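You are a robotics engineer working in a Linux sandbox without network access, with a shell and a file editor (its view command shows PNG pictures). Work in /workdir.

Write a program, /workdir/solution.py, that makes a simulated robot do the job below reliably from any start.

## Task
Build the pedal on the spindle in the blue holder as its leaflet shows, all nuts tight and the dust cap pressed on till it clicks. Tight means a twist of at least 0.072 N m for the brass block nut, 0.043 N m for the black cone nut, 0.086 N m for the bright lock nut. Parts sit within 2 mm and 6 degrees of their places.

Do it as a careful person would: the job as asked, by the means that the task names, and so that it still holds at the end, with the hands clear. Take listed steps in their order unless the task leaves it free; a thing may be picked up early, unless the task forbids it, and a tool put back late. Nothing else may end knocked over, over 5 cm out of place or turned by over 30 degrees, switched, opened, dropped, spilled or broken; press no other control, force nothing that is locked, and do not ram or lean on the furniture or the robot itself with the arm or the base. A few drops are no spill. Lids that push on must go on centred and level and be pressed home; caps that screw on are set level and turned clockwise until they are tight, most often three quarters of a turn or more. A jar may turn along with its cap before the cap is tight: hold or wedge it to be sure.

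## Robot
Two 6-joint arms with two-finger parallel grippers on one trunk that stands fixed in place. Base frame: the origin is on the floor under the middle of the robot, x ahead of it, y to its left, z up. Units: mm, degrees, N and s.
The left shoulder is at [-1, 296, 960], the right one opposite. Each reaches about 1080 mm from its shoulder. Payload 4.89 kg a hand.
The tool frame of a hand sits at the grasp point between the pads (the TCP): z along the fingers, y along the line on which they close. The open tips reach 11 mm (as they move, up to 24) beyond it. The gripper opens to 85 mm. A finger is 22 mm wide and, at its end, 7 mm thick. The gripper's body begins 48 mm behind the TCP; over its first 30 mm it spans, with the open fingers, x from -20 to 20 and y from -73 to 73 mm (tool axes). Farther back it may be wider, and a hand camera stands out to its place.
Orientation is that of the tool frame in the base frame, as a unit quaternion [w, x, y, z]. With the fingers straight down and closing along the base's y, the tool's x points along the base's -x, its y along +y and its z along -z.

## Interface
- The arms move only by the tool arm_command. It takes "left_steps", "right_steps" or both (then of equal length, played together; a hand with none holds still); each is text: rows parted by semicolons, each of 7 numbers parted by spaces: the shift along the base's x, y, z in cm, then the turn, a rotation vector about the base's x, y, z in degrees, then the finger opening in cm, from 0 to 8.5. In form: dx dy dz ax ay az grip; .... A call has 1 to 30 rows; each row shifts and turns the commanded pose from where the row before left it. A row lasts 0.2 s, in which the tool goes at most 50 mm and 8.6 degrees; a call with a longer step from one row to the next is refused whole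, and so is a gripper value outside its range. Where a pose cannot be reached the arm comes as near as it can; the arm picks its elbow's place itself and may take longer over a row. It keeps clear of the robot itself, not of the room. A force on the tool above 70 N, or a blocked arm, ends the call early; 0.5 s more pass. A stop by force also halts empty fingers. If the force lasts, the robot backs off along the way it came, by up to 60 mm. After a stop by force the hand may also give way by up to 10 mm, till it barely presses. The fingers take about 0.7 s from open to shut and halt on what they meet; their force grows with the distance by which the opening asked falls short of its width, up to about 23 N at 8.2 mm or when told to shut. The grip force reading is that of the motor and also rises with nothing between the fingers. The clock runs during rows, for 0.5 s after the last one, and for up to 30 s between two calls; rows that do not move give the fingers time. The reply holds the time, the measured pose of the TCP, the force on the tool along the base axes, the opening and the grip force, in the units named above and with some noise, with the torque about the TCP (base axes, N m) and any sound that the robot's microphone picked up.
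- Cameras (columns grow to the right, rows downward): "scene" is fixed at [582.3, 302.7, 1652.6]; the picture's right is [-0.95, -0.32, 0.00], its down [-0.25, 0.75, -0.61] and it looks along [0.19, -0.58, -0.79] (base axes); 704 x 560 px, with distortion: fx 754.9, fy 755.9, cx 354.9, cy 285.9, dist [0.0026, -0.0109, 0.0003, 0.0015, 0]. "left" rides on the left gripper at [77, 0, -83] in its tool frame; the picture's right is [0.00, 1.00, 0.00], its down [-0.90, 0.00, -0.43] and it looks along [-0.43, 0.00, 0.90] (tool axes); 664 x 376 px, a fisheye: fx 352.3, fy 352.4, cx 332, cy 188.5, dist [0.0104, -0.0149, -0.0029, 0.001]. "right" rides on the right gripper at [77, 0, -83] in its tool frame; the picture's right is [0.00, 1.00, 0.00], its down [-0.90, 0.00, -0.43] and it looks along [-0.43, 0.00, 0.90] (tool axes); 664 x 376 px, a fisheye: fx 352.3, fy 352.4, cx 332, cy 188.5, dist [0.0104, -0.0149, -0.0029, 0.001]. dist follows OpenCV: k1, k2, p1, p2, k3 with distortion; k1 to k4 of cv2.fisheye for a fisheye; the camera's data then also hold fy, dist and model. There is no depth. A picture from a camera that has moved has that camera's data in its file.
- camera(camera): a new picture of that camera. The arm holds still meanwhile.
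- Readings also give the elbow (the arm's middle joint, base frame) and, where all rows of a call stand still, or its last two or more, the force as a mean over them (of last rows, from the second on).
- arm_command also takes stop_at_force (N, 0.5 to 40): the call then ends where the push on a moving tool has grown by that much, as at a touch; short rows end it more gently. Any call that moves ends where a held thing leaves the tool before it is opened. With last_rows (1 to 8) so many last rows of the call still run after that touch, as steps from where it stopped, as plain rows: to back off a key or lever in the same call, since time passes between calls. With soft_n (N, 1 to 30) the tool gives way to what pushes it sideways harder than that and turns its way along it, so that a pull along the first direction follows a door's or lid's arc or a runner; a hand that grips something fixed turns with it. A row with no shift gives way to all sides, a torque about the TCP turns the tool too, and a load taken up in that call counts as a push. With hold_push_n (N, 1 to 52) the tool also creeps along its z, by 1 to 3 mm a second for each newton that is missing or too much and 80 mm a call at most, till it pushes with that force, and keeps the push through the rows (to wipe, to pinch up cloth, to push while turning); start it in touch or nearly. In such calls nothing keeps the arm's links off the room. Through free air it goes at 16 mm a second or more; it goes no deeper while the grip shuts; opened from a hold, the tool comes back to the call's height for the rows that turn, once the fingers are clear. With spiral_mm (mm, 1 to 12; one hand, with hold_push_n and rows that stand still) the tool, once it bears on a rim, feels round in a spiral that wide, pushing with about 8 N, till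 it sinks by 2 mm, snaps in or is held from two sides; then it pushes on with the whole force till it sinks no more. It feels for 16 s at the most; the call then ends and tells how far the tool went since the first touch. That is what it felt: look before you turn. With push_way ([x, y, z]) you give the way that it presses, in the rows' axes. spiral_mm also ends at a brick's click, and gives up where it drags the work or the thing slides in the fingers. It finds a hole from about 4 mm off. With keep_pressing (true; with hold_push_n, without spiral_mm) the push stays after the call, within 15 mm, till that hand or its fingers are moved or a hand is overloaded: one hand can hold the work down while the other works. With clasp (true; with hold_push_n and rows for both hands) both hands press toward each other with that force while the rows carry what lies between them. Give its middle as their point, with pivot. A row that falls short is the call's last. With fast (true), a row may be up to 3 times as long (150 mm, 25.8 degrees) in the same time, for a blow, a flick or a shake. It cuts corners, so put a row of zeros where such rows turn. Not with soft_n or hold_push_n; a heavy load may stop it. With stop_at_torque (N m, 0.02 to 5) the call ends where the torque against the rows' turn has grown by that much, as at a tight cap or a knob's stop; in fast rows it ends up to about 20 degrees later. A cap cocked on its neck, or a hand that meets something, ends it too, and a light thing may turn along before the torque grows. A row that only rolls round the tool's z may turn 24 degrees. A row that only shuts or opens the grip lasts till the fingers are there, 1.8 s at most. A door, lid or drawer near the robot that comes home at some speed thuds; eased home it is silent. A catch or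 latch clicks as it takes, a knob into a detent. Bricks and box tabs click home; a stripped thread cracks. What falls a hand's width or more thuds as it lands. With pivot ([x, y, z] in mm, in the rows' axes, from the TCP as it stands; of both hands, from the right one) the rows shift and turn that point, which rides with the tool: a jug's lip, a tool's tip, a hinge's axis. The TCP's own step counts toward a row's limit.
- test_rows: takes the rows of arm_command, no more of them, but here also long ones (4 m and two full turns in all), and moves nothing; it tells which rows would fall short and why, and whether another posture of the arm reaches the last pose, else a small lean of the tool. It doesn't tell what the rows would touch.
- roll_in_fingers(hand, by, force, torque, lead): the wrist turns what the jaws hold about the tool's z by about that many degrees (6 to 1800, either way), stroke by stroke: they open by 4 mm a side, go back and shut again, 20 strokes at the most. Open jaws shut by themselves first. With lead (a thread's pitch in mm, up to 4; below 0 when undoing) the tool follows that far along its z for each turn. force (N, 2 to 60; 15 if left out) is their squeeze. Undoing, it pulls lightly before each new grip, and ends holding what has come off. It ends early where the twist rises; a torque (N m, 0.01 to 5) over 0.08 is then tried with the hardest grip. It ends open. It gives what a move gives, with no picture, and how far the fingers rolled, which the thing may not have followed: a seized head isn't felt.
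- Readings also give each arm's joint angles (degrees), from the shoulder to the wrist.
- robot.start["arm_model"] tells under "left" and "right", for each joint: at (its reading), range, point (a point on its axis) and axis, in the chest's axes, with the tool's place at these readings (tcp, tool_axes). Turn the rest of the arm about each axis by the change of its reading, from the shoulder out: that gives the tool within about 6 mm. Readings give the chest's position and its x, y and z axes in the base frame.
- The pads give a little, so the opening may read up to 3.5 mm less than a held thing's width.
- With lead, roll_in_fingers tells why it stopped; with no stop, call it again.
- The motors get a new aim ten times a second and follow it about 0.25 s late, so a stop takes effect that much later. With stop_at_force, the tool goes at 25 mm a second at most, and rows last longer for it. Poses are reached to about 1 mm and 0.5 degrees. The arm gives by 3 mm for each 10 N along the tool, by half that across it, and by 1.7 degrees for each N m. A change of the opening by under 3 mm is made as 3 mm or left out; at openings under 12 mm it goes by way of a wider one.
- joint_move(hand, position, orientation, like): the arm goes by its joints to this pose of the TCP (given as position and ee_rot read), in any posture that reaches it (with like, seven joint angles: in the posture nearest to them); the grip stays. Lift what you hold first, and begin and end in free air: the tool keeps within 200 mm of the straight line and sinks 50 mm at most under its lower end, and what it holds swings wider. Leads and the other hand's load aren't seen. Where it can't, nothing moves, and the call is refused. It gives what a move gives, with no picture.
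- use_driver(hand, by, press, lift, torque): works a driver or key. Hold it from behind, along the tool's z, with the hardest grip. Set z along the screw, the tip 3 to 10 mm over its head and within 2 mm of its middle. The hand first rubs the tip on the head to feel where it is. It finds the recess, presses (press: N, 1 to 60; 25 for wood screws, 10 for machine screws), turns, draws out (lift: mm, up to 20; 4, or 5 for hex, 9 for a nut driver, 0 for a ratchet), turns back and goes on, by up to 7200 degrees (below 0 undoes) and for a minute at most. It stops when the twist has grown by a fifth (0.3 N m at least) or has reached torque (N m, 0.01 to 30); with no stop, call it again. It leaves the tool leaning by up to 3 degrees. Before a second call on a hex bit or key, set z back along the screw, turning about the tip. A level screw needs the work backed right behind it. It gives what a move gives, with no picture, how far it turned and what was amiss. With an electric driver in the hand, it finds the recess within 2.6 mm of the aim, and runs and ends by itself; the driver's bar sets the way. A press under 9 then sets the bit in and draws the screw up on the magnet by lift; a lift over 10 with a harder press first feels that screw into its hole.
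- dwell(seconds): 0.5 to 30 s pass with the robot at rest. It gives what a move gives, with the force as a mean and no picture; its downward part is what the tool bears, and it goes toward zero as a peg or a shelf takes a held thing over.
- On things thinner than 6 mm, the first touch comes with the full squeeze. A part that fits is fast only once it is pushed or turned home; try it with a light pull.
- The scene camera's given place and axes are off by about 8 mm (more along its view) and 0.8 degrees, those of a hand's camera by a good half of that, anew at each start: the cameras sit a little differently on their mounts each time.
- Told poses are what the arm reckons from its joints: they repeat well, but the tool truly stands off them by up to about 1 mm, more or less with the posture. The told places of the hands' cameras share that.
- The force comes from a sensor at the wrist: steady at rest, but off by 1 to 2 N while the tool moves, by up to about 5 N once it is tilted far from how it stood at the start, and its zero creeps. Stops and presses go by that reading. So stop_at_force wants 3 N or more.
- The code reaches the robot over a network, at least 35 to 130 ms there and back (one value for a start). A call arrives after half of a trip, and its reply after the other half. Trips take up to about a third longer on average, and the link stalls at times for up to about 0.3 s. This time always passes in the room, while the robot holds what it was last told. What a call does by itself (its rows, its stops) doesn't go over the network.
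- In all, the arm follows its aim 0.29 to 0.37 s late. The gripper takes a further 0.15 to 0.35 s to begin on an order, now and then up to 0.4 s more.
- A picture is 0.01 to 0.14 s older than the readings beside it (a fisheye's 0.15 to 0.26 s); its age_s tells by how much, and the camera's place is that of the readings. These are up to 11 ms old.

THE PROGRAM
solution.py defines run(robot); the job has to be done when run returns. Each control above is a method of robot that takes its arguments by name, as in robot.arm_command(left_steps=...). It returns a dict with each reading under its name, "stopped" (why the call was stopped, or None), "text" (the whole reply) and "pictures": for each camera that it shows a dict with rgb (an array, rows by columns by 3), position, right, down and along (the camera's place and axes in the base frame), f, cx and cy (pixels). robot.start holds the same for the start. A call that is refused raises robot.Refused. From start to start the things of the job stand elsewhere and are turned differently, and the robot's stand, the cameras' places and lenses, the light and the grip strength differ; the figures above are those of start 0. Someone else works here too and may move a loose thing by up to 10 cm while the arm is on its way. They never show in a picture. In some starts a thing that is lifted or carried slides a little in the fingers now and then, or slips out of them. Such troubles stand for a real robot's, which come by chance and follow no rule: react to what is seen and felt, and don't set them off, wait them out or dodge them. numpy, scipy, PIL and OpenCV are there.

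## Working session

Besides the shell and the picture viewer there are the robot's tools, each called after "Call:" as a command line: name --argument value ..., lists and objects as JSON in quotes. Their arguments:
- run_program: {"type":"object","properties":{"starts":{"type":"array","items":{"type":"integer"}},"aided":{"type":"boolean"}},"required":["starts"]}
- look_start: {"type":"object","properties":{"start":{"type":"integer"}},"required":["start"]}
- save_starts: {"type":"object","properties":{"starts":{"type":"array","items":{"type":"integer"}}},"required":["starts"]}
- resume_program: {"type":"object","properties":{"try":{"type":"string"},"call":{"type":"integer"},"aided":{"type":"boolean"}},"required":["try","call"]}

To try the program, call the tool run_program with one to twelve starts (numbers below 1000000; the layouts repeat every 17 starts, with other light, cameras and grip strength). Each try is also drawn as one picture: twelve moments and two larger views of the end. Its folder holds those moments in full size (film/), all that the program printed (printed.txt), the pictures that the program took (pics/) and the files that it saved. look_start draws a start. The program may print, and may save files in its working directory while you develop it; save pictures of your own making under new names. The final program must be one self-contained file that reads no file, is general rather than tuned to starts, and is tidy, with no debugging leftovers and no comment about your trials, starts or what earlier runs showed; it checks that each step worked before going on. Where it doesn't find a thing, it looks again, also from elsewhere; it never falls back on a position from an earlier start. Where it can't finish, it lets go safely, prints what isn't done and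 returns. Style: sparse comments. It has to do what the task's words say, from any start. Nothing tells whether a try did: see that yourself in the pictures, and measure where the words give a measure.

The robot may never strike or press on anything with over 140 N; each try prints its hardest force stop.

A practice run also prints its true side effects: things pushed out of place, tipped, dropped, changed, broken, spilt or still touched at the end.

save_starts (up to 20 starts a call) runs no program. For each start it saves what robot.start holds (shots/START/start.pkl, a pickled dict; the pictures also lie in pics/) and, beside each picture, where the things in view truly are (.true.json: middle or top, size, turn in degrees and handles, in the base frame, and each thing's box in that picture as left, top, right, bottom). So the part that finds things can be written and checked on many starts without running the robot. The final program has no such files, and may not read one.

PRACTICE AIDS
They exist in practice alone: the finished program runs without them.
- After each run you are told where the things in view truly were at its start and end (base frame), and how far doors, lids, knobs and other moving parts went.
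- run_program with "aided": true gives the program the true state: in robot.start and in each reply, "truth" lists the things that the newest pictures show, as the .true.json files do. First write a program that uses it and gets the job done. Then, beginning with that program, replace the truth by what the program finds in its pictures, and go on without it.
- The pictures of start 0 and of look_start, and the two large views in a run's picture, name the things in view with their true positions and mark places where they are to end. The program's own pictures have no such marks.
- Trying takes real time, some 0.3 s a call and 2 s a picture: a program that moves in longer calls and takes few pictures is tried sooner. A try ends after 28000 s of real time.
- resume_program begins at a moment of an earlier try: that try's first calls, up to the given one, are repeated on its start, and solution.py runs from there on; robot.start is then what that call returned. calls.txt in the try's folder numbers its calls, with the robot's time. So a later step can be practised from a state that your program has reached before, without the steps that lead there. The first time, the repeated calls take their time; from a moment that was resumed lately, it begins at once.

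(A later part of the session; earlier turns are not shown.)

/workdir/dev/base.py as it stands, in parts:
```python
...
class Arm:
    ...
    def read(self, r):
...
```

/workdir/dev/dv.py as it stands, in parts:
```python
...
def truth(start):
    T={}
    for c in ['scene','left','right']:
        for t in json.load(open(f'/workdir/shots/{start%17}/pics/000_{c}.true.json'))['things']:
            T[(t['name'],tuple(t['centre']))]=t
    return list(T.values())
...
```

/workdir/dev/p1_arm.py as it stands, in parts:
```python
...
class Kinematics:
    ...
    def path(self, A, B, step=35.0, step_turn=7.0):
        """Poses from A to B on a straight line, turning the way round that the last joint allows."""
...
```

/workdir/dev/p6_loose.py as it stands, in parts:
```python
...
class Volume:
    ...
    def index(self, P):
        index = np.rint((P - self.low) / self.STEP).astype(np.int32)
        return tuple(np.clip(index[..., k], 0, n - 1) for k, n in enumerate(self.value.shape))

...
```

Call:
run_program --starts '[94,80,88,84,85,95,91,87]' --aided true

```text
start 94: the program ran to its end; ended at 1025 s after 600 calls; force stops 0; side effects: none; picture: runs/067_start94/film.png
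truly, at the start (base frame, mm): dust seal middle [547.0, -614.0, 759.0], turned -96.0 degrees; ball cage middle [554.0, -549.0, 759.0], turned -96.0 degrees; ball cage middle [685.0, -497.0, 759.0], turned -96.0 degrees; pedal cup middle [610.0, -620.0, 762.0], turned -96.0 degrees; pedal cup middle [617.0, -556.0, 758.0], turned -96.0 degrees; pedal cage frame middle [850.0, -341.0, 790.0], turned -151.0 degrees; chrome barrel middle [716.0, -246.0, 792.0], turned -94.0 degrees; tread block middle [597.0, -318.0, 781.0], turned -145.0 degrees; tread block middle [790.0, -417.0, 781.0], turned 26.0 degrees; outer end plate middle [792.0, -154.0, 759.0], turned -94.0 degrees; spindle washer middle [672.0, -627.0, 758.0], turned -96.0 degrees; brass block nut middle [669.0, -116.0, 761.0], turned -94.0 degrees; brass block nut middle [665.0, -176.0, 761.0], turned -94.0 degrees; black cone nut middle [679.0, -562.0, 761.0], turned -96.0 degrees; bright lock nut middle [737.0, -624.0, 760.0], turned -96.0 degrees; black dust cap middle [715.0, -204.0, 761.0], turned 27.0 degrees
truly, at the end (base frame, mm): dust seal middle [725.0, -365.0, 772.0], turned -89.0 degrees; ball cage middle [725.0, -365.0, 776.0], turned -89.0 degrees; ball cage middle [685.0, -497.0, 759.0], turned -96.0 degrees; pedal cup middle [725.0, -365.0, 779.0], turned -89.0 degrees; pedal cup middle [617.0, -556.0, 758.0], turned -96.0 degrees; pedal cage frame middle [725.0, -365.0, 824.0], turned 87.0 degrees; chrome barrel middle [725.0, -364.0, 820.0], turned -82.0 degrees; tread block middle [724.0, -391.0, 820.0], turned -95.0 degrees; tread block middle [727.0, -339.0, 820.0], turned 89.0 degrees; outer end plate middle [725.0, -365.0, 862.0], turned -94.0 degrees; spindle washer middle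 [672.0, -627.0, 758.0], turned -96.0 degrees; brass block nut middle [727.0, -339.0, 868.0], turned -110.0 degrees; brass block nut middle [724.0, -391.0, 868.0], turned -110.0 degrees; black cone nut middle [679.0, -562.0, 761.0], turned -96.0 degrees; bright lock nut middle [737.0, -624.0, 760.0], turned -96.0 degrees; black dust cap middle [715.0, -204.0, 761.0], turned 27.0 degrees
0.24 -0.29] [0.7 0.8 2.8]
   nut [ 0.54 -0.37 -0.  ] 4.4 0.63
  stroke 0 z 128.3 dz -1.3 326 False 10.8 [0.5 0.5 0.7] 0.01
   nut [ 0.03 -0.09 -0.  ] -3.2 0.62
  stroke 1 z 127.5 dz -1.1 297 False 11.2 [0.6 0.6 3.5] 0.0
  stroke 2 z 126.6 dz -1.0 300 False 11.2 [0.9 0.8 3.2] 0.01
   nut [-0.54  0.68  0.  ] -0.6 0.66
  stroke 3 z 125.8 dz -0.8 300 False 11.2 [0.2 0.5 3.3] 0.02
  stroke 4 z 125.0 dz -0.8 300 False 10.8 [-0.4 -0.6  1.4] 0.01
  stroke 5 z 124.1 dz -0.9 299 False 11.2 [1.3 1.  0.6] 0.01
   nut [-0.    0.02  0.  ] 0.7 0.66
  stroke 6 z 123.3 dz -0.8 301 False 10.8 [0.8 0.2 1.2] 0.01
  stroke 7 z 123.2 dz -0.2 45 True 10.8 [1.2 0.9 1.9] -0.03
   nut [0.74 0.26 0.  ] 1.0 0.69
  twist [0.03 0.18 0.18 0.16 0.17] 0.0 10.8 12.0
  stroke 8 z 123.2 dz -0.1 17 True 12.0 [0.8 0.3 0.7] 0.17
   nut [-0.37 -0.04  0.  ] -5.6 0.61
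  twist [0.1  0.19 0.18 0.17 0.16 0.13] 0.01 11.2 12.4
  stroke 9 z 123.2 dz 0.1 20 True 12.4 [0.4 0.7 0.3] 0.14
CK nut2 call 600 1024.7
............................................................................................................................................................................................................................................................................................................................................................................................................................................................................................................................................................................................................................................................................................................................................................................................................................................................................................................................................................................................................................................................................................................................................................................................................................................................................................................................................................................................................................................................................................................................................................
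DONE cpu 113 real 1380

start 80: the program ran to its end; ended at 964 s after 571 calls; force stops 0; side effects: none; picture: runs/067_start80/film.png
truly, at the start (base frame, mm): dust seal middle [592.0, -637.0, 759.0], turned -82.0 degrees; ball cage middle [583.0, -572.0, 759.0], turned -82.0 degrees; ball cage middle [698.0, -490.0, 759.0], turned -82.0 degrees; pedal cup middle [655.0, -628.0, 762.0], turned -82.0 degrees; pedal cup middle [645.0, -563.0, 758.0], turned -82.0 degrees; pedal cage frame middle [837.0, -344.0, 790.0], turned -62.0 degrees; chrome barrel middle [696.0, -246.0, 792.0], turned -91.0 degrees; tread block middle [564.0, -412.0, 781.0], turned 18.0 degrees; tread block middle [619.0, -289.0, 781.0], turned -169.0 degrees; outer end plate middle [769.0, -151.0, 759.0], turned -91.0 degrees; spindle washer middle [716.0, -619.0, 758.0], turned -82.0 degrees; brass block nut middle [644.0, -118.0, 761.0], turned -91.0 degrees; brass block nut middle [643.0, -178.0, 761.0], turned -91.0 degrees; black cone nut middle [707.0, -555.0, 761.0], turned -82.0 degrees; bright lock nut middle [779.0, -600.0, 760.0], turned -82.0 degrees; black dust cap middle [536.0, -293.0, 752.0], turned 78.0 degrees
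truly, at the end (base frame, mm): dust seal middle [725.0, -365.0, 772.0], turned -103.0 degrees; ball cage middle [725.0, -365.0, 776.0], turned -68.0 degrees; ball cage middle [698.0, -490.0, 759.0], turned -82.0 degrees; pedal cup middle [725.0, -365.0, 779.0], turned -94.0 degrees; pedal cup middle [645.0, -563.0, 758.0], turned -82.0 degrees; pedal cage frame middle [725.0, -366.0, 824.0], turned -93.0 degrees; chrome barrel middle [725.0, -365.0, 820.0], turned -91.0 degrees; tread block middle [724.0, -391.0, 820.0], turned 87.0 degrees; tread block middle [727.0, -340.0, 820.0], turned -91.0 degrees; outer end plate middle [725.0, -366.0, 862.0], turned -93.0 degrees; spindle washer middle [716.0, -619.0, 758.0], turned -82.0 degrees; brass block nut middle [727.0, -340.0, 868.0], turned 102.0 degrees; brass block nut middle [724.0, -392.0, 868.0], turned -109.0 degrees; black cone nut middle [707.0, -555.0, 761.0], turned -82.0 degrees; bright lock nut middle [779.0, -600.0, 760.0], turned -82.0 degrees; black dust cap middle [536.0, -293.0, 752.0], turned 78.0 degrees
0. 0.] 0.58 [0.58 0.5  0.  ] [-2.6 -0. ] 0.54
  plate [ 0.18 -0.93] 86.8 0.65
  rod 28 [-0.43  0.13] 0.6
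  rim 0.3
  lower 129.1 end 129.2 [-0.82  0.62] [ 0.1 -0.3  2. ]
   nut [ 1.06 -1.21  0.  ] 0.9 0.63
  stroke 0 z 128.3 dz -0.7 323 False 10.8 [0.2 0.9 3.1] 0.0
   nut [ 0.65 -0.27 -0.  ] -2.8 0.65
  stroke 1 z 127.5 dz -0.8 297 False 11.2 [0.3 1.4 2.5] 0.02
  stroke 2 z 126.6 dz -0.9 300 False 11.2 [0.  0.1 2.4] 0.01
   nut [0.3  0.18 0.  ] -0.5 0.65
  stroke 3 z 125.8 dz -1.2 299 False 11.2 [ 0.2 -0.2  2.8] 0.0
  stroke 4 z 125.0 dz -1.0 300 False 11.2 [0.3 0.2 1.8] -0.01
  stroke 5 z 124.1 dz -1.1 300 False 10.8 [-0.2  0.3  4. ] -0.01
   nut [-0.28 -0.23  0.  ] -0.1 0.61
  stroke 6 z 123.3 dz -1.0 300 False 10.8 [-0.9 -0.5  2.1] 0.0
  stroke 7 z 123.2 dz -0.5 50 True 11.2 [0.  0.7 0.3] -0.06
   nut [-0.51  0.74 -0.  ] 1.0 0.62
  twist [0.09 0.15 0.19 0.18] -0.003 10.8 11.5
  stroke 8 z 123.2 dz -0.3 14 True 11.5 [ 1.3  0.7 -0.3] 0.18
CK nut2 call 571 963.8
............................................................................................................................................................................................................................................................................................................................................................................................................................................................................................................................................................................................................................................................................................................................................................................................................................................................................................................................................................................................................................................................................................................................................................................................................................................................................................................................................................................................................................................................................................................................................................
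DONE cpu 59 real 1290

start 88: the program ran to its end; ended at 918 s after 550 calls; force stops 0; side effects: none; picture: runs/067_start88/film.png
truly, at the start (base frame, mm): dust seal middle [664.0, -631.0, 759.0], turned -92.0 degrees; ball cage middle [665.0, -566.0, 759.0], turned -92.0 degrees; ball cage middle [792.0, -504.0, 759.0], turned -92.0 degrees; pedal cup middle [727.0, -632.0, 762.0], turned -92.0 degrees; pedal cup middle [728.0, -567.0, 758.0], turned -92.0 degrees; pedal cage frame middle [858.0, -327.0, 790.0], turned 125.0 degrees; chrome barrel middle [729.0, -250.0, 792.0], turned -90.0 degrees; tread block middle [559.0, -463.0, 781.0], turned 144.0 degrees; tread block middle [854.0, -103.0, 790.0], turned 98.0 degrees; outer end plate middle [798.0, -153.0, 759.0], turned -90.0 degrees; spindle washer middle [789.0, -634.0, 758.0], turned -92.0 degrees; brass block nut middle [673.0, -123.0, 761.0], turned -90.0 degrees; brass block nut middle [673.0, -183.0, 761.0], turned -90.0 degrees; black cone nut middle [790.0, -569.0, 761.0], turned -92.0 degrees; bright lock nut middle [854.0, -626.0, 760.0], turned -92.0 degrees; black dust cap middle [599.0, -368.0, 752.0], turned 92.0 degrees
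truly, at the end (base frame, mm): dust seal middle [725.0, -365.0, 772.0], turned -106.0 degrees; ball cage middle [725.0, -365.0, 776.0], turned -93.0 degrees; ball cage middle [792.0, -504.0, 759.0], turned -92.0 degrees; pedal cup middle [725.0, -365.0, 779.0], turned -93.0 degrees; pedal cup middle [728.0, -567.0, 758.0], turned -92.0 degrees; pedal cage frame middle [726.0, -366.0, 824.0], turned 87.0 degrees; chrome barrel middle [725.0, -365.0, 820.0], turned -92.0 degrees; tread block middle [727.0, -340.0, 820.0], turned 87.0 degrees; tread block middle [724.0, -392.0, 820.0], turned 83.0 degrees; outer end plate middle [726.0, -366.0, 862.0], turned -93.0 degrees; spindle washer middle [789.0, -634.0, 758.0], turned -92.0 degrees; brass block nut middle [727.0, -340.0, 868.0], turned 138.0 degrees; brass block nut middle [724.0, -392.0, 868.0], turned -113.0 degrees; black cone nut middle [790.0, -569.0, 761.0], turned -92.0 degrees; bright lock nut middle [854.0, -626.0, 760.0], turned -92.0 degrees; black dust cap middle [599.0, -368.0, 752.0], turned 92.0 degrees
8 [-0.07  0.23] 0.63
  rim 0.7
  lower 130.7 end 129.2 [ 0.1  -0.43] [ 0.6  1.  -1.1]
   found 0 [0. 0.] -1.7
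  lower 129.0 end 129.2 [-0.5  -0.53] [0.5 0.4 1.1]
   nut [ 1.08 -0.99 -0.01] 3.1 0.61
  stroke 0 z 128.3 dz -0.8 325 False 11.2 [-0.3  0.3  2.7] 0.02
   nut [-0.14  0.32  0.  ] -2.8 0.66
  stroke 1 z 127.5 dz -0.9 297 False 11.2 [-0.3 -0.3  0.2] 0.01
  stroke 2 z 126.6 dz -0.9 300 False 11.2 [-0.1 -0.2  2.9] 0.01
   nut [ 0.34 -0.24 -0.  ] 0.5 0.62
  stroke 3 z 125.8 dz -0.8 301 False 10.9 [0.  0.2 2.6] 0.02
  stroke 4 z 125.0 dz -0.8 299 False 10.9 [-0.6  0.   2.6] 0.02
  stroke 5 z 124.1 dz -0.9 300 False 10.9 [0.4 0.2 2.7] 0.01
   nut [-0.25  0.15  0.  ] -0.9 0.62
  stroke 6 z 123.3 dz -0.9 299 False 11.2 [0.1 0.3 3.1] 0.02
  stroke 7 z 123.2 dz -0.2 46 True 11.2 [0.6 0.7 0.2] -0.04
   nut [-0.44  0.16 -0.  ] 1.2 0.64
  twist [0.05 0.16 0.18 0.18 0.21] -0.003 11.2 11.2
  stroke 8 z 123.2 dz -0.1 17 True 11.2 [0.1 0.6 0.4] 0.21
CK nut2 call 550 918.1
............................................................................................................................................................................................................................................................................................................................................................................................................................................................................................................................................................................................................................................................................................................................................................................................................................................................................................................................................................................................................................................................................................................................................................................................................................................................................................................................................................................................................................................................................................................................................................
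DONE cpu 58 real 1252

start 84: the program ran to its end; ended at 1173 s after 695 calls; force stops 0; side effects: none; picture: runs/067_start84/film.png
truly, at the start (base frame, mm): dust seal middle [536.0, -561.0, 759.0], turned -110.0 degrees; ball cage middle [558.0, -500.0, 759.0], turned -110.0 degrees; ball cage middle [698.0, -482.0, 759.0], turned -110.0 degrees; pedal cup middle [595.0, -583.0, 762.0], turned -110.0 degrees; pedal cup middle [617.0, -522.0, 758.0], turned -110.0 degrees; pedal cage frame middle [873.0, -274.0, 751.0], turned 172.0 degrees; chrome barrel middle [695.0, -252.0, 792.0], turned -90.0 degrees; tread block middle [585.0, -267.0, 781.0], turned -8.0 degrees; tread block middle [855.0, -397.0, 781.0], turned -131.0 degrees; outer end plate middle [765.0, -155.0, 759.0], turned -90.0 degrees; spindle washer middle [653.0, -604.0, 758.0], turned -110.0 degrees; brass block nut middle [640.0, -125.0, 761.0], turned -90.0 degrees; brass block nut middle [640.0, -185.0, 761.0], turned -90.0 degrees; black cone nut middle [675.0, -543.0, 761.0], turned -110.0 degrees; bright lock nut middle [717.0, -617.0, 760.0], turned -110.0 degrees; black dust cap middle [828.0, -327.0, 752.0], turned 80.0 degrees
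truly, at the end (base frame, mm): dust seal middle [725.0, -365.0, 772.0], turned -106.0 degrees; ball cage middle [725.0, -365.0, 776.0], turned -114.0 degrees; ball cage middle [698.0, -482.0, 759.0], turned -110.0 degrees; pedal cup middle [725.0, -365.0, 779.0], turned -106.0 degrees; pedal cup middle [617.0, -522.0, 758.0], turned -110.0 degrees; pedal cage frame middle [725.0, -366.0, 824.0], turned 87.0 degrees; chrome barrel middle [725.0, -365.0, 820.0], turned -91.0 degrees; tread block middle [727.0, -340.0, 820.0], turned 88.0 degrees; tread block middle [724.0, -391.0, 820.0], turned -94.0 degrees; outer end plate middle [725.0, -366.0, 862.0], turned -93.0 degrees; spindle washer middle [653.0, -604.0, 758.0], turned -110.0 degrees; brass block nut middle [727.0, -340.0, 868.0], turned 62.0 degrees; brass block nut middle [724.0, -392.0, 868.0], turned -116.0 degrees; black cone nut middle [675.0, -543.0, 761.0], turned -110.0 degrees; bright lock nut middle [717.0, -617.0, 760.0], turned -110.0 degrees; black dust cap middle [828.0, -327.0, 752.0], turned 80.0 degrees
0.4 -0.5]
   nut [ 0.73 -0.57  0.  ] -2.3 0.68
  stroke 0 z 128.5 dz -0.9 259 False 11.2 [0.  0.1 2.3] 0.04
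   nut [ 0.08 -0.41  0.  ] 0.3 0.61
  stroke 1 z 127.6 dz -0.8 300 False 11.2 [0.6 0.2 2.6] 0.03
  stroke 2 z 126.8 dz -1.1 301 False 10.9 [ 0.4 -0.2  2.6] 0.04
   nut [-0.16  0.24  0.  ] -5.8 0.61
  stroke 3 z 126.0 dz -1.1 293 False 10.9 [0.2 0.1 2.2] 0.03
  stroke 4 z 125.2 dz -1.1 301 False 10.9 [ 0.2 -0.7  4. ] 0.03
  stroke 5 z 124.3 dz -1.0 299 False 11.2 [0.4 0.5 3.9] 0.03
   nut [-0.33 -0.14  0.  ] 6.0 0.62
  stroke 6 z 123.5 dz -1.3 306 False 11.2 [ 0.4 -0.1  1.8] 0.02
  stroke 7 z 123.2 dz -1.0 120 True 11.2 [ 0.2 -0.2  0. ] 0.0
   nut [ 0.39 -0.22 -0.  ] 2.9 0.7
  twist [0.06 0.16 0.14 0.15 0.13 0.12] 0.03 11.2 12.5
  stroke 8 z 123.2 dz 0.0 21 True 12.5 [ 0.  -0.3 -0.1] 0.15
   nut [ 0.15 -0.1  -0.  ] -4.1 0.72
  twist [0.14 0.13 0.12 0.12 0.11] 0.02 11.2 12.5
  stroke 9 z 123.2 dz 0.0 17 True 12.5 [ 0.1 -0.1 -0.5] 0.13
CK nut2 call 695 1173.4
............................................................................................................................................................................................................................................................................................................................................................................................................................................................................................................................................................................................................................................................................................................................................................................................................................................................................................................................................................................................................................................................................................................................................................................................................................................................................................................................................................................................................................................................................................................................................................
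DONE cpu 79 real 1369

start 85: the program ran to its end; ended at 898 s after 345 calls; force stops 0; side effects: none; picture: runs/067_start85/film.png
truly, at the start (base frame, mm): dust seal middle [774.0, -515.0, 759.0], turned -77.0 degrees; ball cage middle [760.0, -451.0, 759.0], turned -77.0 degrees; ball cage middle [867.0, -360.0, 759.0], turned -77.0 degrees; pedal cup middle [836.0, -500.0, 762.0], turned -77.0 degrees; pedal cup middle [821.0, -437.0, 758.0], turned -77.0 degrees; pedal cage frame middle [932.0, -219.0, 790.0], turned -145.0 degrees; chrome barrel middle [769.0, -149.0, 792.0], turned -94.0 degrees; tread block middle [992.0, -8.0, 781.0], turned -93.0 degrees; tread block middle [989.0, -118.0, 762.0], turned -5.0 degrees; outer end plate middle [846.0, -57.0, 759.0], turned -94.0 degrees; spindle washer middle [896.0, -486.0, 758.0], turned -77.0 degrees; brass block nut middle [724.0, -18.0, 761.0], turned -94.0 degrees; brass block nut middle [719.0, -78.0, 761.0], turned -94.0 degrees; black cone nut middle [881.0, -423.0, 761.0], turned -77.0 degrees; bright lock nut middle [957.0, -462.0, 760.0], turned -77.0 degrees; black dust cap middle [717.0, -261.0, 752.0], turned -77.0 degrees
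truly, at the end (base frame, mm): dust seal middle [825.0, -265.0, 772.0], turned -93.0 degrees; ball cage middle [759.0, -451.0, 759.0], turned -71.0 degrees; ball cage middle [866.0, -360.0, 759.0], turned -77.0 degrees; pedal cup middle [835.0, -500.0, 762.0], turned -77.0 degrees; pedal cup middle [821.0, -437.0, 758.0], turned -77.0 degrees; pedal cage frame middle [932.0, -219.0, 790.0], turned -145.0 degrees; chrome barrel middle [769.0, -149.0, 792.0], turned -94.0 degrees; tread block middle [992.0, -8.0, 781.0], turned -93.0 degrees; tread block middle [594.0, -219.0, 781.0], turned -90.0 degrees; outer end plate middle [846.0, -57.0, 759.0], turned -94.0 degrees; spindle washer middle [896.0, -487.0, 758.0], turned -77.0 degrees; brass block nut middle [724.0, -18.0, 761.0], turned -94.0 degrees; brass block nut middle [719.0, -78.0, 761.0], turned -94.0 degrees; black cone nut middle [881.0, -423.0, 761.0], turned -77.0 degrees; bright lock nut middle [957.0, -462.0, 760.0], turned -77.0 degrees; black dust cap middle [717.0, -261.0, 752.0], turned -77.0 degrees
 [-0.28  0.01  1.22] tilt 16.2 [0.5, 0.59] 0.59
  choose ball cage 0 None
  choose ball cage 126 None
Trying again: the ball cage cannot be reached
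  inspect ball cage [ 825.27 -267.6   769.23] [-0.5  -0.08  0.12] tilt 14.2 [0.6, 0.6] 0.6
  choose ball cage 0 None
  choose ball cage 166 None
Trying again: the ball cage cannot be reached
  inspect ball cage [ 826.15 -267.62  768.14] [ 0.87 -0.02 -1.1 ] tilt 22.0 [0.55, 0.55] 0.55
  choose ball cage 0 None
  choose ball cage 50 None
Trying again: the ball cage cannot be reached
  inspect ball cage [ 826.07 -267.34  769.14] [-0.08  0.28  1.  ] tilt 14.4 [0.55, 0.6] 0.6
  choose ball cage 0 None
  choose ball cage 154 None
Trying again: the ball cage cannot be reached
  inspect ball cage [ 825.89 -267.23  769.09] [-0.17  0.11 -0.05] tilt 15.6 [0.57, 0.57] 0.57
  choose ball cage 0 None
  choose ball cage 126 None
Trying again: the ball cage cannot be reached
............................................................................................................................................................................................................................................................................................................................................................................................................................................................................................................................................................................................................................................................................................................................................................................................................................................................................................................................................................................................................................................................................................................................................................................................................................................................................................................................................................................................................................................................................................................................................................
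STOPPED at cage: Hopeless('the ball cage could not be fitted') cpu 494 real 1140

start 95: the program ran to its end; ended at 959 s after 559 calls; force stops 0; side effects: none; picture: runs/067_start95/film.png
truly, at the start (base frame, mm): dust seal middle [644.0, -526.0, 759.0], turned -91.0 degrees; ball cage middle [645.0, -461.0, 759.0], turned -91.0 degrees; ball cage middle [770.0, -398.0, 759.0], turned -91.0 degrees; pedal cup middle [707.0, -527.0, 762.0], turned -91.0 degrees; pedal cup middle [708.0, -462.0, 758.0], turned -91.0 degrees; pedal cage frame middle [646.0, -110.0, 790.0], turned -146.0 degrees; chrome barrel middle [795.0, -152.0, 792.0], turned -90.0 degrees; tread block middle [914.0, -6.0, 790.0], turned -35.0 degrees; tread block middle [921.0, -216.0, 781.0], turned 175.0 degrees; outer end plate middle [865.0, -55.0, 759.0], turned -90.0 degrees; spindle washer middle [769.0, -528.0, 758.0], turned -91.0 degrees; brass block nut middle [740.0, -25.0, 761.0], turned -90.0 degrees; brass block nut middle [740.0, -85.0, 761.0], turned -90.0 degrees; black cone nut middle [770.0, -463.0, 761.0], turned -91.0 degrees; bright lock nut middle [834.0, -518.0, 760.0], turned -91.0 degrees; black dust cap middle [984.0, -266.0, 752.0], turned 65.0 degrees
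truly, at the end (base frame, mm): dust seal middle [825.0, -265.0, 772.0], turned -89.0 degrees; ball cage middle [825.0, -265.0, 776.0], turned -111.0 degrees; ball cage middle [770.0, -398.0, 759.0], turned -91.0 degrees; pedal cup middle [825.0, -265.0, 779.0], turned -89.0 degrees; pedal cup middle [707.0, -462.0, 758.0], turned -91.0 degrees; pedal cage frame middle [825.0, -265.0, 824.0], turned 87.0 degrees; chrome barrel middle [825.0, -265.0, 820.0], turned -89.0 degrees; tread block middle [826.0, -239.0, 820.0], turned -94.0 degrees; tread block middle [824.0, -291.0, 820.0], turned -93.0 degrees; outer end plate middle [826.0, -265.0, 862.0], turned 87.0 degrees; spindle washer middle [769.0, -528.0, 758.0], turned -91.0 degrees; brass block nut middle [823.0, -291.0, 868.0], turned 76.0 degrees; brass block nut middle [826.0, -239.0, 868.0], turned -114.0 degrees; black cone nut middle [769.0, -463.0, 761.0], turned -91.0 degrees; bright lock nut middle [834.0, -518.0, 760.0], turned -91.0 degrees; black dust cap middle [984.0, -266.0, 752.0], turned 65.0 degrees
3 [0.03 0.26 0.  ] [-4.3 -0. ] 0.59
  plate [0.1  0.11] -93.2 0.73
  rod 28 [-0.43 -0.31] 0.48
  rim 0.9
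  lower 129.3 end 129.2 [-0.1   0.02] [0.9 1.1 3.1]
   nut [ 0.17 -0.35 -0.  ] -4.0 0.61
  stroke 0 z 128.4 dz -1.0 306 False 11.2 [-0.1  0.   2.9] 0.0
   nut [-0.15 -0.04  0.  ] 1.9 0.63
  stroke 1 z 127.5 dz -0.8 301 False 10.9 [0.3 1.9 2.3] 0.01
  stroke 2 z 126.7 dz -1.2 300 False 10.9 [-1.3 -0.7  3.3] -0.01
   nut [-0.11 -0.24  0.  ] 0.1 0.64
  stroke 3 z 125.8 dz -1.5 300 False 10.9 [0.2 1.5 2.5] -0.01
  stroke 4 z 125.0 dz -0.9 300 False 10.9 [-0.1 -0.6  2.9] -0.01
  stroke 5 z 124.2 dz -0.8 300 False 10.9 [0.6 0.7 2.1] -0.01
   nut [-0.01 -0.25 -0.  ] -3.2 0.66
  stroke 6 z 123.4 dz -0.7 296 False 11.2 [1.  1.1 2.5] 0.0
  stroke 7 z 123.2 dz -0.3 59 True 10.9 [-0.2 -0.1  0.7] -0.1
   nut [-1.09  0.12  0.01] 1.3 0.69
  twist [0.08 0.07 0.16 0.17 0.2  0.19] -0.01 11.2 11.6
  stroke 8 z 123.2 dz -0.3 20 True 11.6 [0.7 0.1 0.2] 0.18
CK nut2 call 559 959.2
............................................................................................................................................................................................................................................................................................................................................................................................................................................................................................................................................................................................................................................................................................................................................................................................................................................................................................................................................................................................................................................................................................................................................................................................................................................................................................................................................................................................................................................................................................................................................................
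DONE cpu 61 real 1238

start 91: the program ran to its end; ended at 1000 s after 558 calls; force stops 0; side effects: none; picture: runs/067_start91/film.png
truly, at the start (base frame, mm): dust seal middle [530.0, -642.0, 759.0], turned -90.0 degrees; ball cage middle [530.0, -577.0, 759.0], turned -90.0 degrees; ball cage middle [655.0, -511.0, 759.0], turned -90.0 degrees; pedal cup middle [593.0, -642.0, 762.0], turned -90.0 degrees; pedal cup middle [593.0, -577.0, 758.0], turned -90.0 degrees; pedal cage frame middle [812.0, -455.0, 790.0], turned 166.0 degrees; chrome barrel middle [715.0, -290.0, 792.0], turned -92.0 degrees; tread block middle [786.0, -399.0, 781.0], turned -37.0 degrees; tread block middle [546.0, -231.0, 781.0], turned -114.0 degrees; outer end plate middle [788.0, -196.0, 759.0], turned -92.0 degrees; spindle washer middle [655.0, -641.0, 758.0], turned -90.0 degrees; brass block nut middle [665.0, -161.0, 761.0], turned -92.0 degrees; brass block nut middle [662.0, -221.0, 761.0], turned -92.0 degrees; black cone nut middle [655.0, -576.0, 761.0], turned -90.0 degrees; bright lock nut middle [720.0, -631.0, 760.0], turned -90.0 degrees; black dust cap middle [851.0, -391.0, 752.0], turned 140.0 degrees
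truly, at the end (base frame, mm): dust seal middle [726.0, -415.0, 772.0], turned -75.0 degrees; ball cage middle [725.0, -415.0, 776.0], turned -88.0 degrees; ball cage middle [655.0, -511.0, 759.0], turned -90.0 degrees; pedal cup middle [725.0, -415.0, 779.0], turned -75.0 degrees; pedal cup middle [593.0, -577.0, 758.0], turned -90.0 degrees; pedal cage frame middle [725.0, -415.0, 824.0], turned 87.0 degrees; chrome barrel middle [725.0, -415.0, 820.0], turned -90.0 degrees; tread block middle [724.0, -441.0, 820.0], turned -94.0 degrees; tread block middle [727.0, -390.0, 820.0], turned -94.0 degrees; outer end plate middle [725.0, -416.0, 862.0], turned -93.0 degrees; spindle washer middle [655.0, -641.0, 758.0], turned -90.0 degrees; brass block nut middle [727.0, -389.0, 868.0], turned -110.0 degrees; brass block nut middle [724.0, -441.0, 868.0], turned -108.0 degrees; black cone nut middle [655.0, -576.0, 761.0], turned -90.0 degrees; bright lock nut middle [720.0, -631.0, 760.0], turned -90.0 degrees; black dust cap middle [851.0, -391.0, 752.0], turned 140.0 degrees
0.48 [0.5  0.44 0.  ] [-1.4 -0. ] 0.54
  plate [-1.44 -0.52] 88.0 0.55
  rod 28 [0.14 0.67] 0.75
  rim 0.6
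  lower 129.0 end 129.2 [-0.33  0.5 ] [ 0.3 -0.6  0.6]
   nut [ 0.78 -0.71  0.01] 2.9 0.67
  stroke 0 z 128.5 dz -0.9 271 False 10.8 [0.9 0.  2.5] 0.0
   nut [ 0.15 -0.61 -0.  ] -4.4 0.64
  stroke 1 z 127.6 dz -1.0 295 False 10.8 [ 0.7 -0.7  2.8] 0.01
  stroke 2 z 126.8 dz -0.9 300 False 10.8 [ 0.4 -0.7  2.2] 0.01
   nut [ 0.27  0.63 -0.  ] -6.0 0.65
  stroke 3 z 126.0 dz -0.8 294 False 10.8 [-0.5 -2.2  2.6] 0.0
  stroke 4 z 125.1 dz -1.0 300 False 10.8 [-0.2 -1.6  1.8] 0.0
  stroke 5 z 124.3 dz -0.8 300 False 11.3 [-0.2 -1.4  2.9] 0.0
   nut [ 0.25 -0.11 -0.  ] -3.3 0.65
  stroke 6 z 123.5 dz -1.1 297 False 10.8 [0.7 0.1 3. ] 0.0
  stroke 7 z 123.2 dz -0.7 100 True 11.3 [ 0.7 -0.6  0.2] -0.05
   nut [-0.72 -0.45  0.  ] 1.5 0.63
  twist [0.13 0.16 0.19 0.21] -0.007 11.3 11.3
  stroke 8 z 123.2 dz 0.0 14 True 11.3 [ 1.   0.  -0.1] 0.2
CK nut2 call 558 1000.2
............................................................................................................................................................................................................................................................................................................................................................................................................................................................................................................................................................................................................................................................................................................................................................................................................................................................................................................................................................................................................................................................................................................................................................................................................................................................................................................................................................................................................................................................................................................................................................
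DONE cpu 64 real 1307

start 87: the program ran to its end; ended at 803 s after 317 calls; force stops 0; side effects: none; picture: runs/067_start87/film.png
truly, at the start (base frame, mm): dust seal middle [485.0, -507.0, 759.0], turned -89.0 degrees; ball cage middle [484.0, -442.0, 759.0], turned -89.0 degrees; ball cage middle [608.0, -376.0, 759.0], turned -89.0 degrees; pedal cup middle [548.0, -507.0, 762.0], turned -89.0 degrees; pedal cup middle [547.0, -442.0, 758.0], turned -89.0 degrees; pedal cage frame middle [794.0, -263.0, 790.0], turned 174.0 degrees; chrome barrel middle [664.0, -167.0, 792.0], turned -87.0 degrees; tread block middle [607.0, -279.0, 781.0], turned -92.0 degrees; tread block middle [724.0, -303.0, 781.0], turned -110.0 degrees; outer end plate middle [729.0, -66.0, 759.0], turned -87.0 degrees; spindle washer middle [610.0, -506.0, 758.0], turned -89.0 degrees; brass block nut middle [602.0, -43.0, 761.0], turned -87.0 degrees; brass block nut middle [606.0, -103.0, 761.0], turned -87.0 degrees; black cone nut middle [609.0, -441.0, 761.0], turned -89.0 degrees; bright lock nut middle [674.0, -496.0, 760.0], turned -89.0 degrees; black dust cap middle [406.0, -135.0, 752.0], turned -145.0 degrees
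truly, at the end (base frame, mm): dust seal middle [675.0, -264.0, 772.0], turned -105.0 degrees; ball cage middle [484.0, -442.0, 759.0], turned -90.0 degrees; ball cage middle [608.0, -376.0, 759.0], turned -90.0 degrees; pedal cup middle [547.0, -507.0, 762.0], turned -90.0 degrees; pedal cup middle [547.0, -442.0, 758.0], turned -90.0 degrees; pedal cage frame middle [794.0, -263.0, 790.0], turned 174.0 degrees; chrome barrel middle [664.0, -167.0, 792.0], turned -87.0 degrees; tread block middle [607.0, -279.0, 781.0], turned -92.0 degrees; tread block middle [724.0, -303.0, 781.0], turned -110.0 degrees; outer end plate middle [729.0, -66.0, 759.0], turned -87.0 degrees; spindle washer middle [609.0, -506.0, 758.0], turned -90.0 degrees; brass block nut middle [602.0, -43.0, 761.0], turned -87.0 degrees; brass block nut middle [606.0, -103.0, 761.0], turned -87.0 degrees; black cone nut middle [609.0, -441.0, 761.0], turned -90.0 degrees; bright lock nut middle [674.0, -496.0, 760.0], turned -90.0 degrees; black dust cap middle [406.0, -135.0, 752.0], turned -145.0 degrees
.86] [-0.21  0.02  0.06] tilt 14.0 [0.52, 0.48] 0.52
  choose ball cage 0 None
  choose ball cage 0 None
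Trying again: the ball cage cannot be reached
  inspect ball cage [ 677.27 -265.95  766.9 ] [-0.24  0.14  0.03] tilt 0.0 [0.57, 0.57] 0.55
  choose ball cage 312 None
  choose ball cage 432 None
Trying again: the ball cage cannot be reached
  inspect ball cage [ 677.32 -265.45  769.32] [0.05 0.51 2.43] tilt 20.5 [0.51, 0.55] 0.55
  choose ball cage 0 None
  choose ball cage 110 None
Trying again: the ball cage cannot be reached
  inspect ball cage [ 677.03 -262.77  768.73] [-0.29  2.68 -0.59] tilt 13.8 [0.55, 0.64] 0.64
  choose ball cage 0 None
  choose ball cage 106 None
Trying again: the ball cage cannot be reached
  inspect ball cage [ 677.42 -262.97  768.67] [ 0.38 -0.21 -0.06] tilt 12.5 [0.6] 0.6
  choose ball cage 0 None
  choose ball cage 110 None
Trying again: the ball cage cannot be reached
............................................................................................................................................................................................................................................................................................................................................................................................................................................................................................................................................................................................................................................................................................................................................................................................................................................................................................................................................................................................................................................................................................................................................................................................................................................................................................................................................................................................................................................................................................................................................................
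STOPPED at cage: Hopeless('the ball cage could not be fitted') cpu 1111 real 1703
```

```bash
cd /workdir; cat > dev/t_rel.py <<'EOF'
import glob,ast,os,sys
for d in sorted(glob.glob('/workdir/runs/%s_*'%sys.argv[1])):
    ck={os.path.basename(f)[3:-2]:int(open(f).read()) for f in glob.glob(d+'/ck_*.n')}
    rows=[(int(l.split()[0]),ast.literal_eval(l[l.index('['):])) for l in open(d+'/truth.txt')]
    out=[]
    for n in [n for n in 'block2 plate nut1 nut2 cup2 cap'.split() if n in ck]:
        st={}
        for c,ts in rows:
            if c>ck[n]: break
            fr=[t for t in ts if t[0]=='frame' and t[3]>815]
            if fr: st['f']=fr[0][4]%180-90; y=fr[0][2]; st['t']=(fr[0][3],fr[0][5])
            for t in ts:
                if t[0]=='block' and 817<t[3]<823 and 'f' in st and abs(abs(t[2]-y)-26)<3: st['+' if t[2]>y else '-']=t[4]%180-90
        out.append('%s %s'%(n,'/'.join(str(st.get(k,'')) for k in 'f+-t')))
    print(d[-2:],' | '.join(out))
EOF
python dev/t_rel.py 067; grep -h -E "pinch|Trying|  seal|nudge|swung|!!" runs/067*/printed.txt | cut -c1-120 | head -70
```

```text
80 block2 0/1/1/(823, 0) | plate 0/0/-1/(823, 0) | nut1 -3/-1/-3/(824, 0) | nut2 -3/-1/-3/(824, 0)
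84 block2 1/1/1/(823, 0) | plate -1/-1/-3/(823, 0) | nut1 -3/-2/-4/(824, 0) | nut2 -3/-2/-4/(824, 0)
85 
87 
88 block2 0/1/1/(823, 0) | plate -2/-3/-3/(823, 0) | nut1 -3/-2/-7/(824, 0) | nut2 -3/-3/-7/(824, 0)
91 block2 0/1/1/(823, 0) | plate 0/-3/-2/(823, 0) | nut1 -3/-4/-3/(824, 0) | nut2 -3/-4/-4/(824, 0)
94 block2 1/1/1/(823, 0) | plate 0/-3/-2/(823, 0) | nut1 -3/-1/-4/(824, 0) | nut2 -3/-1/-5/(824, 0)
95 block2 1/1/2/(823, 0) | plate 0/-3/-3/(823, 0) | nut1 -3/-4/-3/(824, 0) | nut2 -3/-4/-3/(824, 0)
  seal [ 0.13 -0.32 -0.18] 0.3 123.0 0.7
  pinch 25.6 [0.33 0.56 0.06] [ 0.13 -0.36  0.54]
  pinch 25.6 [ 0.24  0.1  -0.15] [-0.07 -0.08 -0.26]
  pinch 25.6 [-0.1   0.49 -0.11] [ 0.53 -0.36  0.04]
  seal [-0.63  0.11  0.24] 0.5 -3.0 0.68
  pinch 25.0 [ 0.87 -0.82  0.17] [-0.15  0.03  0.44]
  pinch 25.3 [ 0.14 -0.11 -0.37] [ 0.05 -0.39  0.14]
  pinch 25.0 [ 0.23 -0.12 -0.17] [ 0.25 -0.47 -0.06]
  seal [-0.11  1.04 -0.15] 0.4 -140.0 0.68
  !! 148 ['stopped in row 4 (right hand): the held thing left the tool; the commanded pose is now the measured one']
Trying again: the ball cage has left the fingers
Trying again: the ball cage cannot be reached
Trying again: the ball cage cannot be reached
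Trying again: the ball cage cannot be reached
Trying again: the ball cage cannot be reached
Trying again: the ball cage cannot be reached
Trying again: the ball cage cannot be reached
Trying again: the ball cage cannot be reached
Trying again: the ball cage cannot be reached
Trying again: the ball cage cannot be reached
Trying again: the ball cage cannot be reached
Trying again: the ball cage cannot be reached
  seal [-0.25  0.55 -0.2 ] 1.6 -109.0 0.65
Trying again: there is no clear way for the arm
Trying again: the ball cage cannot be reached
Trying again: the ball cage cannot be reached
Trying again: the ball cage cannot be reached
Trying again: the ball cage cannot be reached
Trying again: the ball cage cannot be reached
Trying again: the ball cage cannot be reached
Trying again: the ball cage cannot be reached
Trying again: the ball cage cannot be reached
Trying again: the ball cage cannot be reached
Trying again: the ball cage cannot be reached
Trying again: the ball cage cannot be reached
  seal [ 0.22  0.79 -0.24] 0.9 -144.0 0.68
  pinch 24.4 [-0.38  0.07  0.73] [ 0.37 -0.7  -0.36]
  pinch 24.4 [-0.35 -0.12  0.37] [ 0.45 -0.82 -0.16]
  pinch 24.4 [-0.17  0.06  0.45] [-0.63  0.1   0.24]
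  seal [0.06 0.36 0.07] 0.6 165.0 0.72
  pinch 24.5 [0.95 0.66 0.4 ] [ 0.64 -0.23  0.24]
  pinch 24.5 [0.77 0.62 0.55] [-0.33  0.35 -0.06]
  pinch 24.5 [1.02 0.36 0.95] [0.44 0.27 0.24]
  seal [-0.18  0.36 -0.19] 0.5 -5.0 0.67
  pinch 24.8 [ 0.84 -0.02  2.35] [-0.12 -0.09  0.74]
  pinch 24.4 [0.22 0.72 0.65] [0.34 0.49 0.44]
  pinch 24.8 [0.46 0.45 1.09] [ 0.18 -0.19  0.34]
  seal [ 0.42  0.23 -0.26] 0.2 154.0 0.7
  pinch 24.5 [ 0.27 -0.66  0.88] [1.03 0.02 0.24]
  pinch 24.5 [-0.01 -0.17  0.56] [-0.31  0.2  -0.26]
  pinch 24.5 [ 0.36 -0.2   0.18] [-0.27 -0.18  0.54]
```

```bash
cd /workdir/dev; ls; wc -l p*_*.py
```

```text
base.py
cache
dbg.py
dv.py
ed.py
ex1.py
ex2.py
ex3.py
ex4.py
ex5.py
ex6.py
lg.sh
mk.py
mont.py
old
p0_head.py
p1_arm.py
p2_cam.py
p3_shapes.py
p4_kit.py
p5_scene.py
p6_loose.py
p7_world.py
p90_look.py
p91_hand.py
p92_job.py
sm.sh
t3.py
t_a.py
t_b.py
t_blk.py
t_blk2.py
t_blk3.py
t_blk4.py
t_blk5.py
t_cal.py
t_cal2.py
t_chg.py
t_col.py
t_edge.py
t_fing.py
t_geo.py
t_geo2.py
t_hull.py
t_kin.py
t_leaf.py
t_loose.py
t_map.py
t_mc.py
t_mem.py
t_plan.py
t_rel.py
t_scene.py
t_seal.py
t_sv.sh
t_sw.py
t_sw2.py
t_tip.py
t_tip2.py
t_wall.py
t_why.py
t_yaw.py
x1.py
x10.py
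x11.py
x12.py
x2.py
x3.py
x4.py
x5.py
x6.py
x7.py
x8.py
x9.py
   118 p0_head.py
   129 p1_arm.py
   157 p2_cam.py
   284 p3_shapes.py
    58 p4_kit.py
   104 p5_scene.py
   174 p6_loose.py
   106 p7_world.py
   275 p90_look.py
   385 p91_hand.py
   537 p92_job.py
  2327 total
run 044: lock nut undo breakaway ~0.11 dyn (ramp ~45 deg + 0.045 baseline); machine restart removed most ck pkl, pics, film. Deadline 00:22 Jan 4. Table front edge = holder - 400
run 045 (aided x7; 47,50,49,48): nut angle truth vs roll_in_fingers; new inward spots OK; 47 took 1724 calls (check)
run 047 tidy (52,54-57,59,63-68): 8/12; 64,65 OOM-killed in survey (4 GB shared) ; 55,63 frame leaned after 1st block. 59 cone truth -31 (check), 56 one 70 N stop
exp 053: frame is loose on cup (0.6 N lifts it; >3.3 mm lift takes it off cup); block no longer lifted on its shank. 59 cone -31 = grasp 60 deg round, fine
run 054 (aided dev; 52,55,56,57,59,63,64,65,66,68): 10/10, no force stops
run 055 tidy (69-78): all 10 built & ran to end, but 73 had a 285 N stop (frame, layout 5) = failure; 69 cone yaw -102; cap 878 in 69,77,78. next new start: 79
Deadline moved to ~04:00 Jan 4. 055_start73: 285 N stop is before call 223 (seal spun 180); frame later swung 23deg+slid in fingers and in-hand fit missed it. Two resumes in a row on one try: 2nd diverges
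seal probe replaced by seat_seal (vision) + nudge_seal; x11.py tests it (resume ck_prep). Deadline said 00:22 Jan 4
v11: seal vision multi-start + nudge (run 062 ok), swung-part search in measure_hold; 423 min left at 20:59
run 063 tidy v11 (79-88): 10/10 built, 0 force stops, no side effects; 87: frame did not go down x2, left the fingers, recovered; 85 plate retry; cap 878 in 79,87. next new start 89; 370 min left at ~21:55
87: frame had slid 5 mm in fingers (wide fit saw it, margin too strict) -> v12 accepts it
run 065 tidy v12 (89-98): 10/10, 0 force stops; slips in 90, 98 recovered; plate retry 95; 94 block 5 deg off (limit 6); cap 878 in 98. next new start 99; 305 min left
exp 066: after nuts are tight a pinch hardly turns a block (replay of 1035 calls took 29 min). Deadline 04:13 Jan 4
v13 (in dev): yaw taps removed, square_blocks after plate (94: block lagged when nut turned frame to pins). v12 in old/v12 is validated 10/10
```

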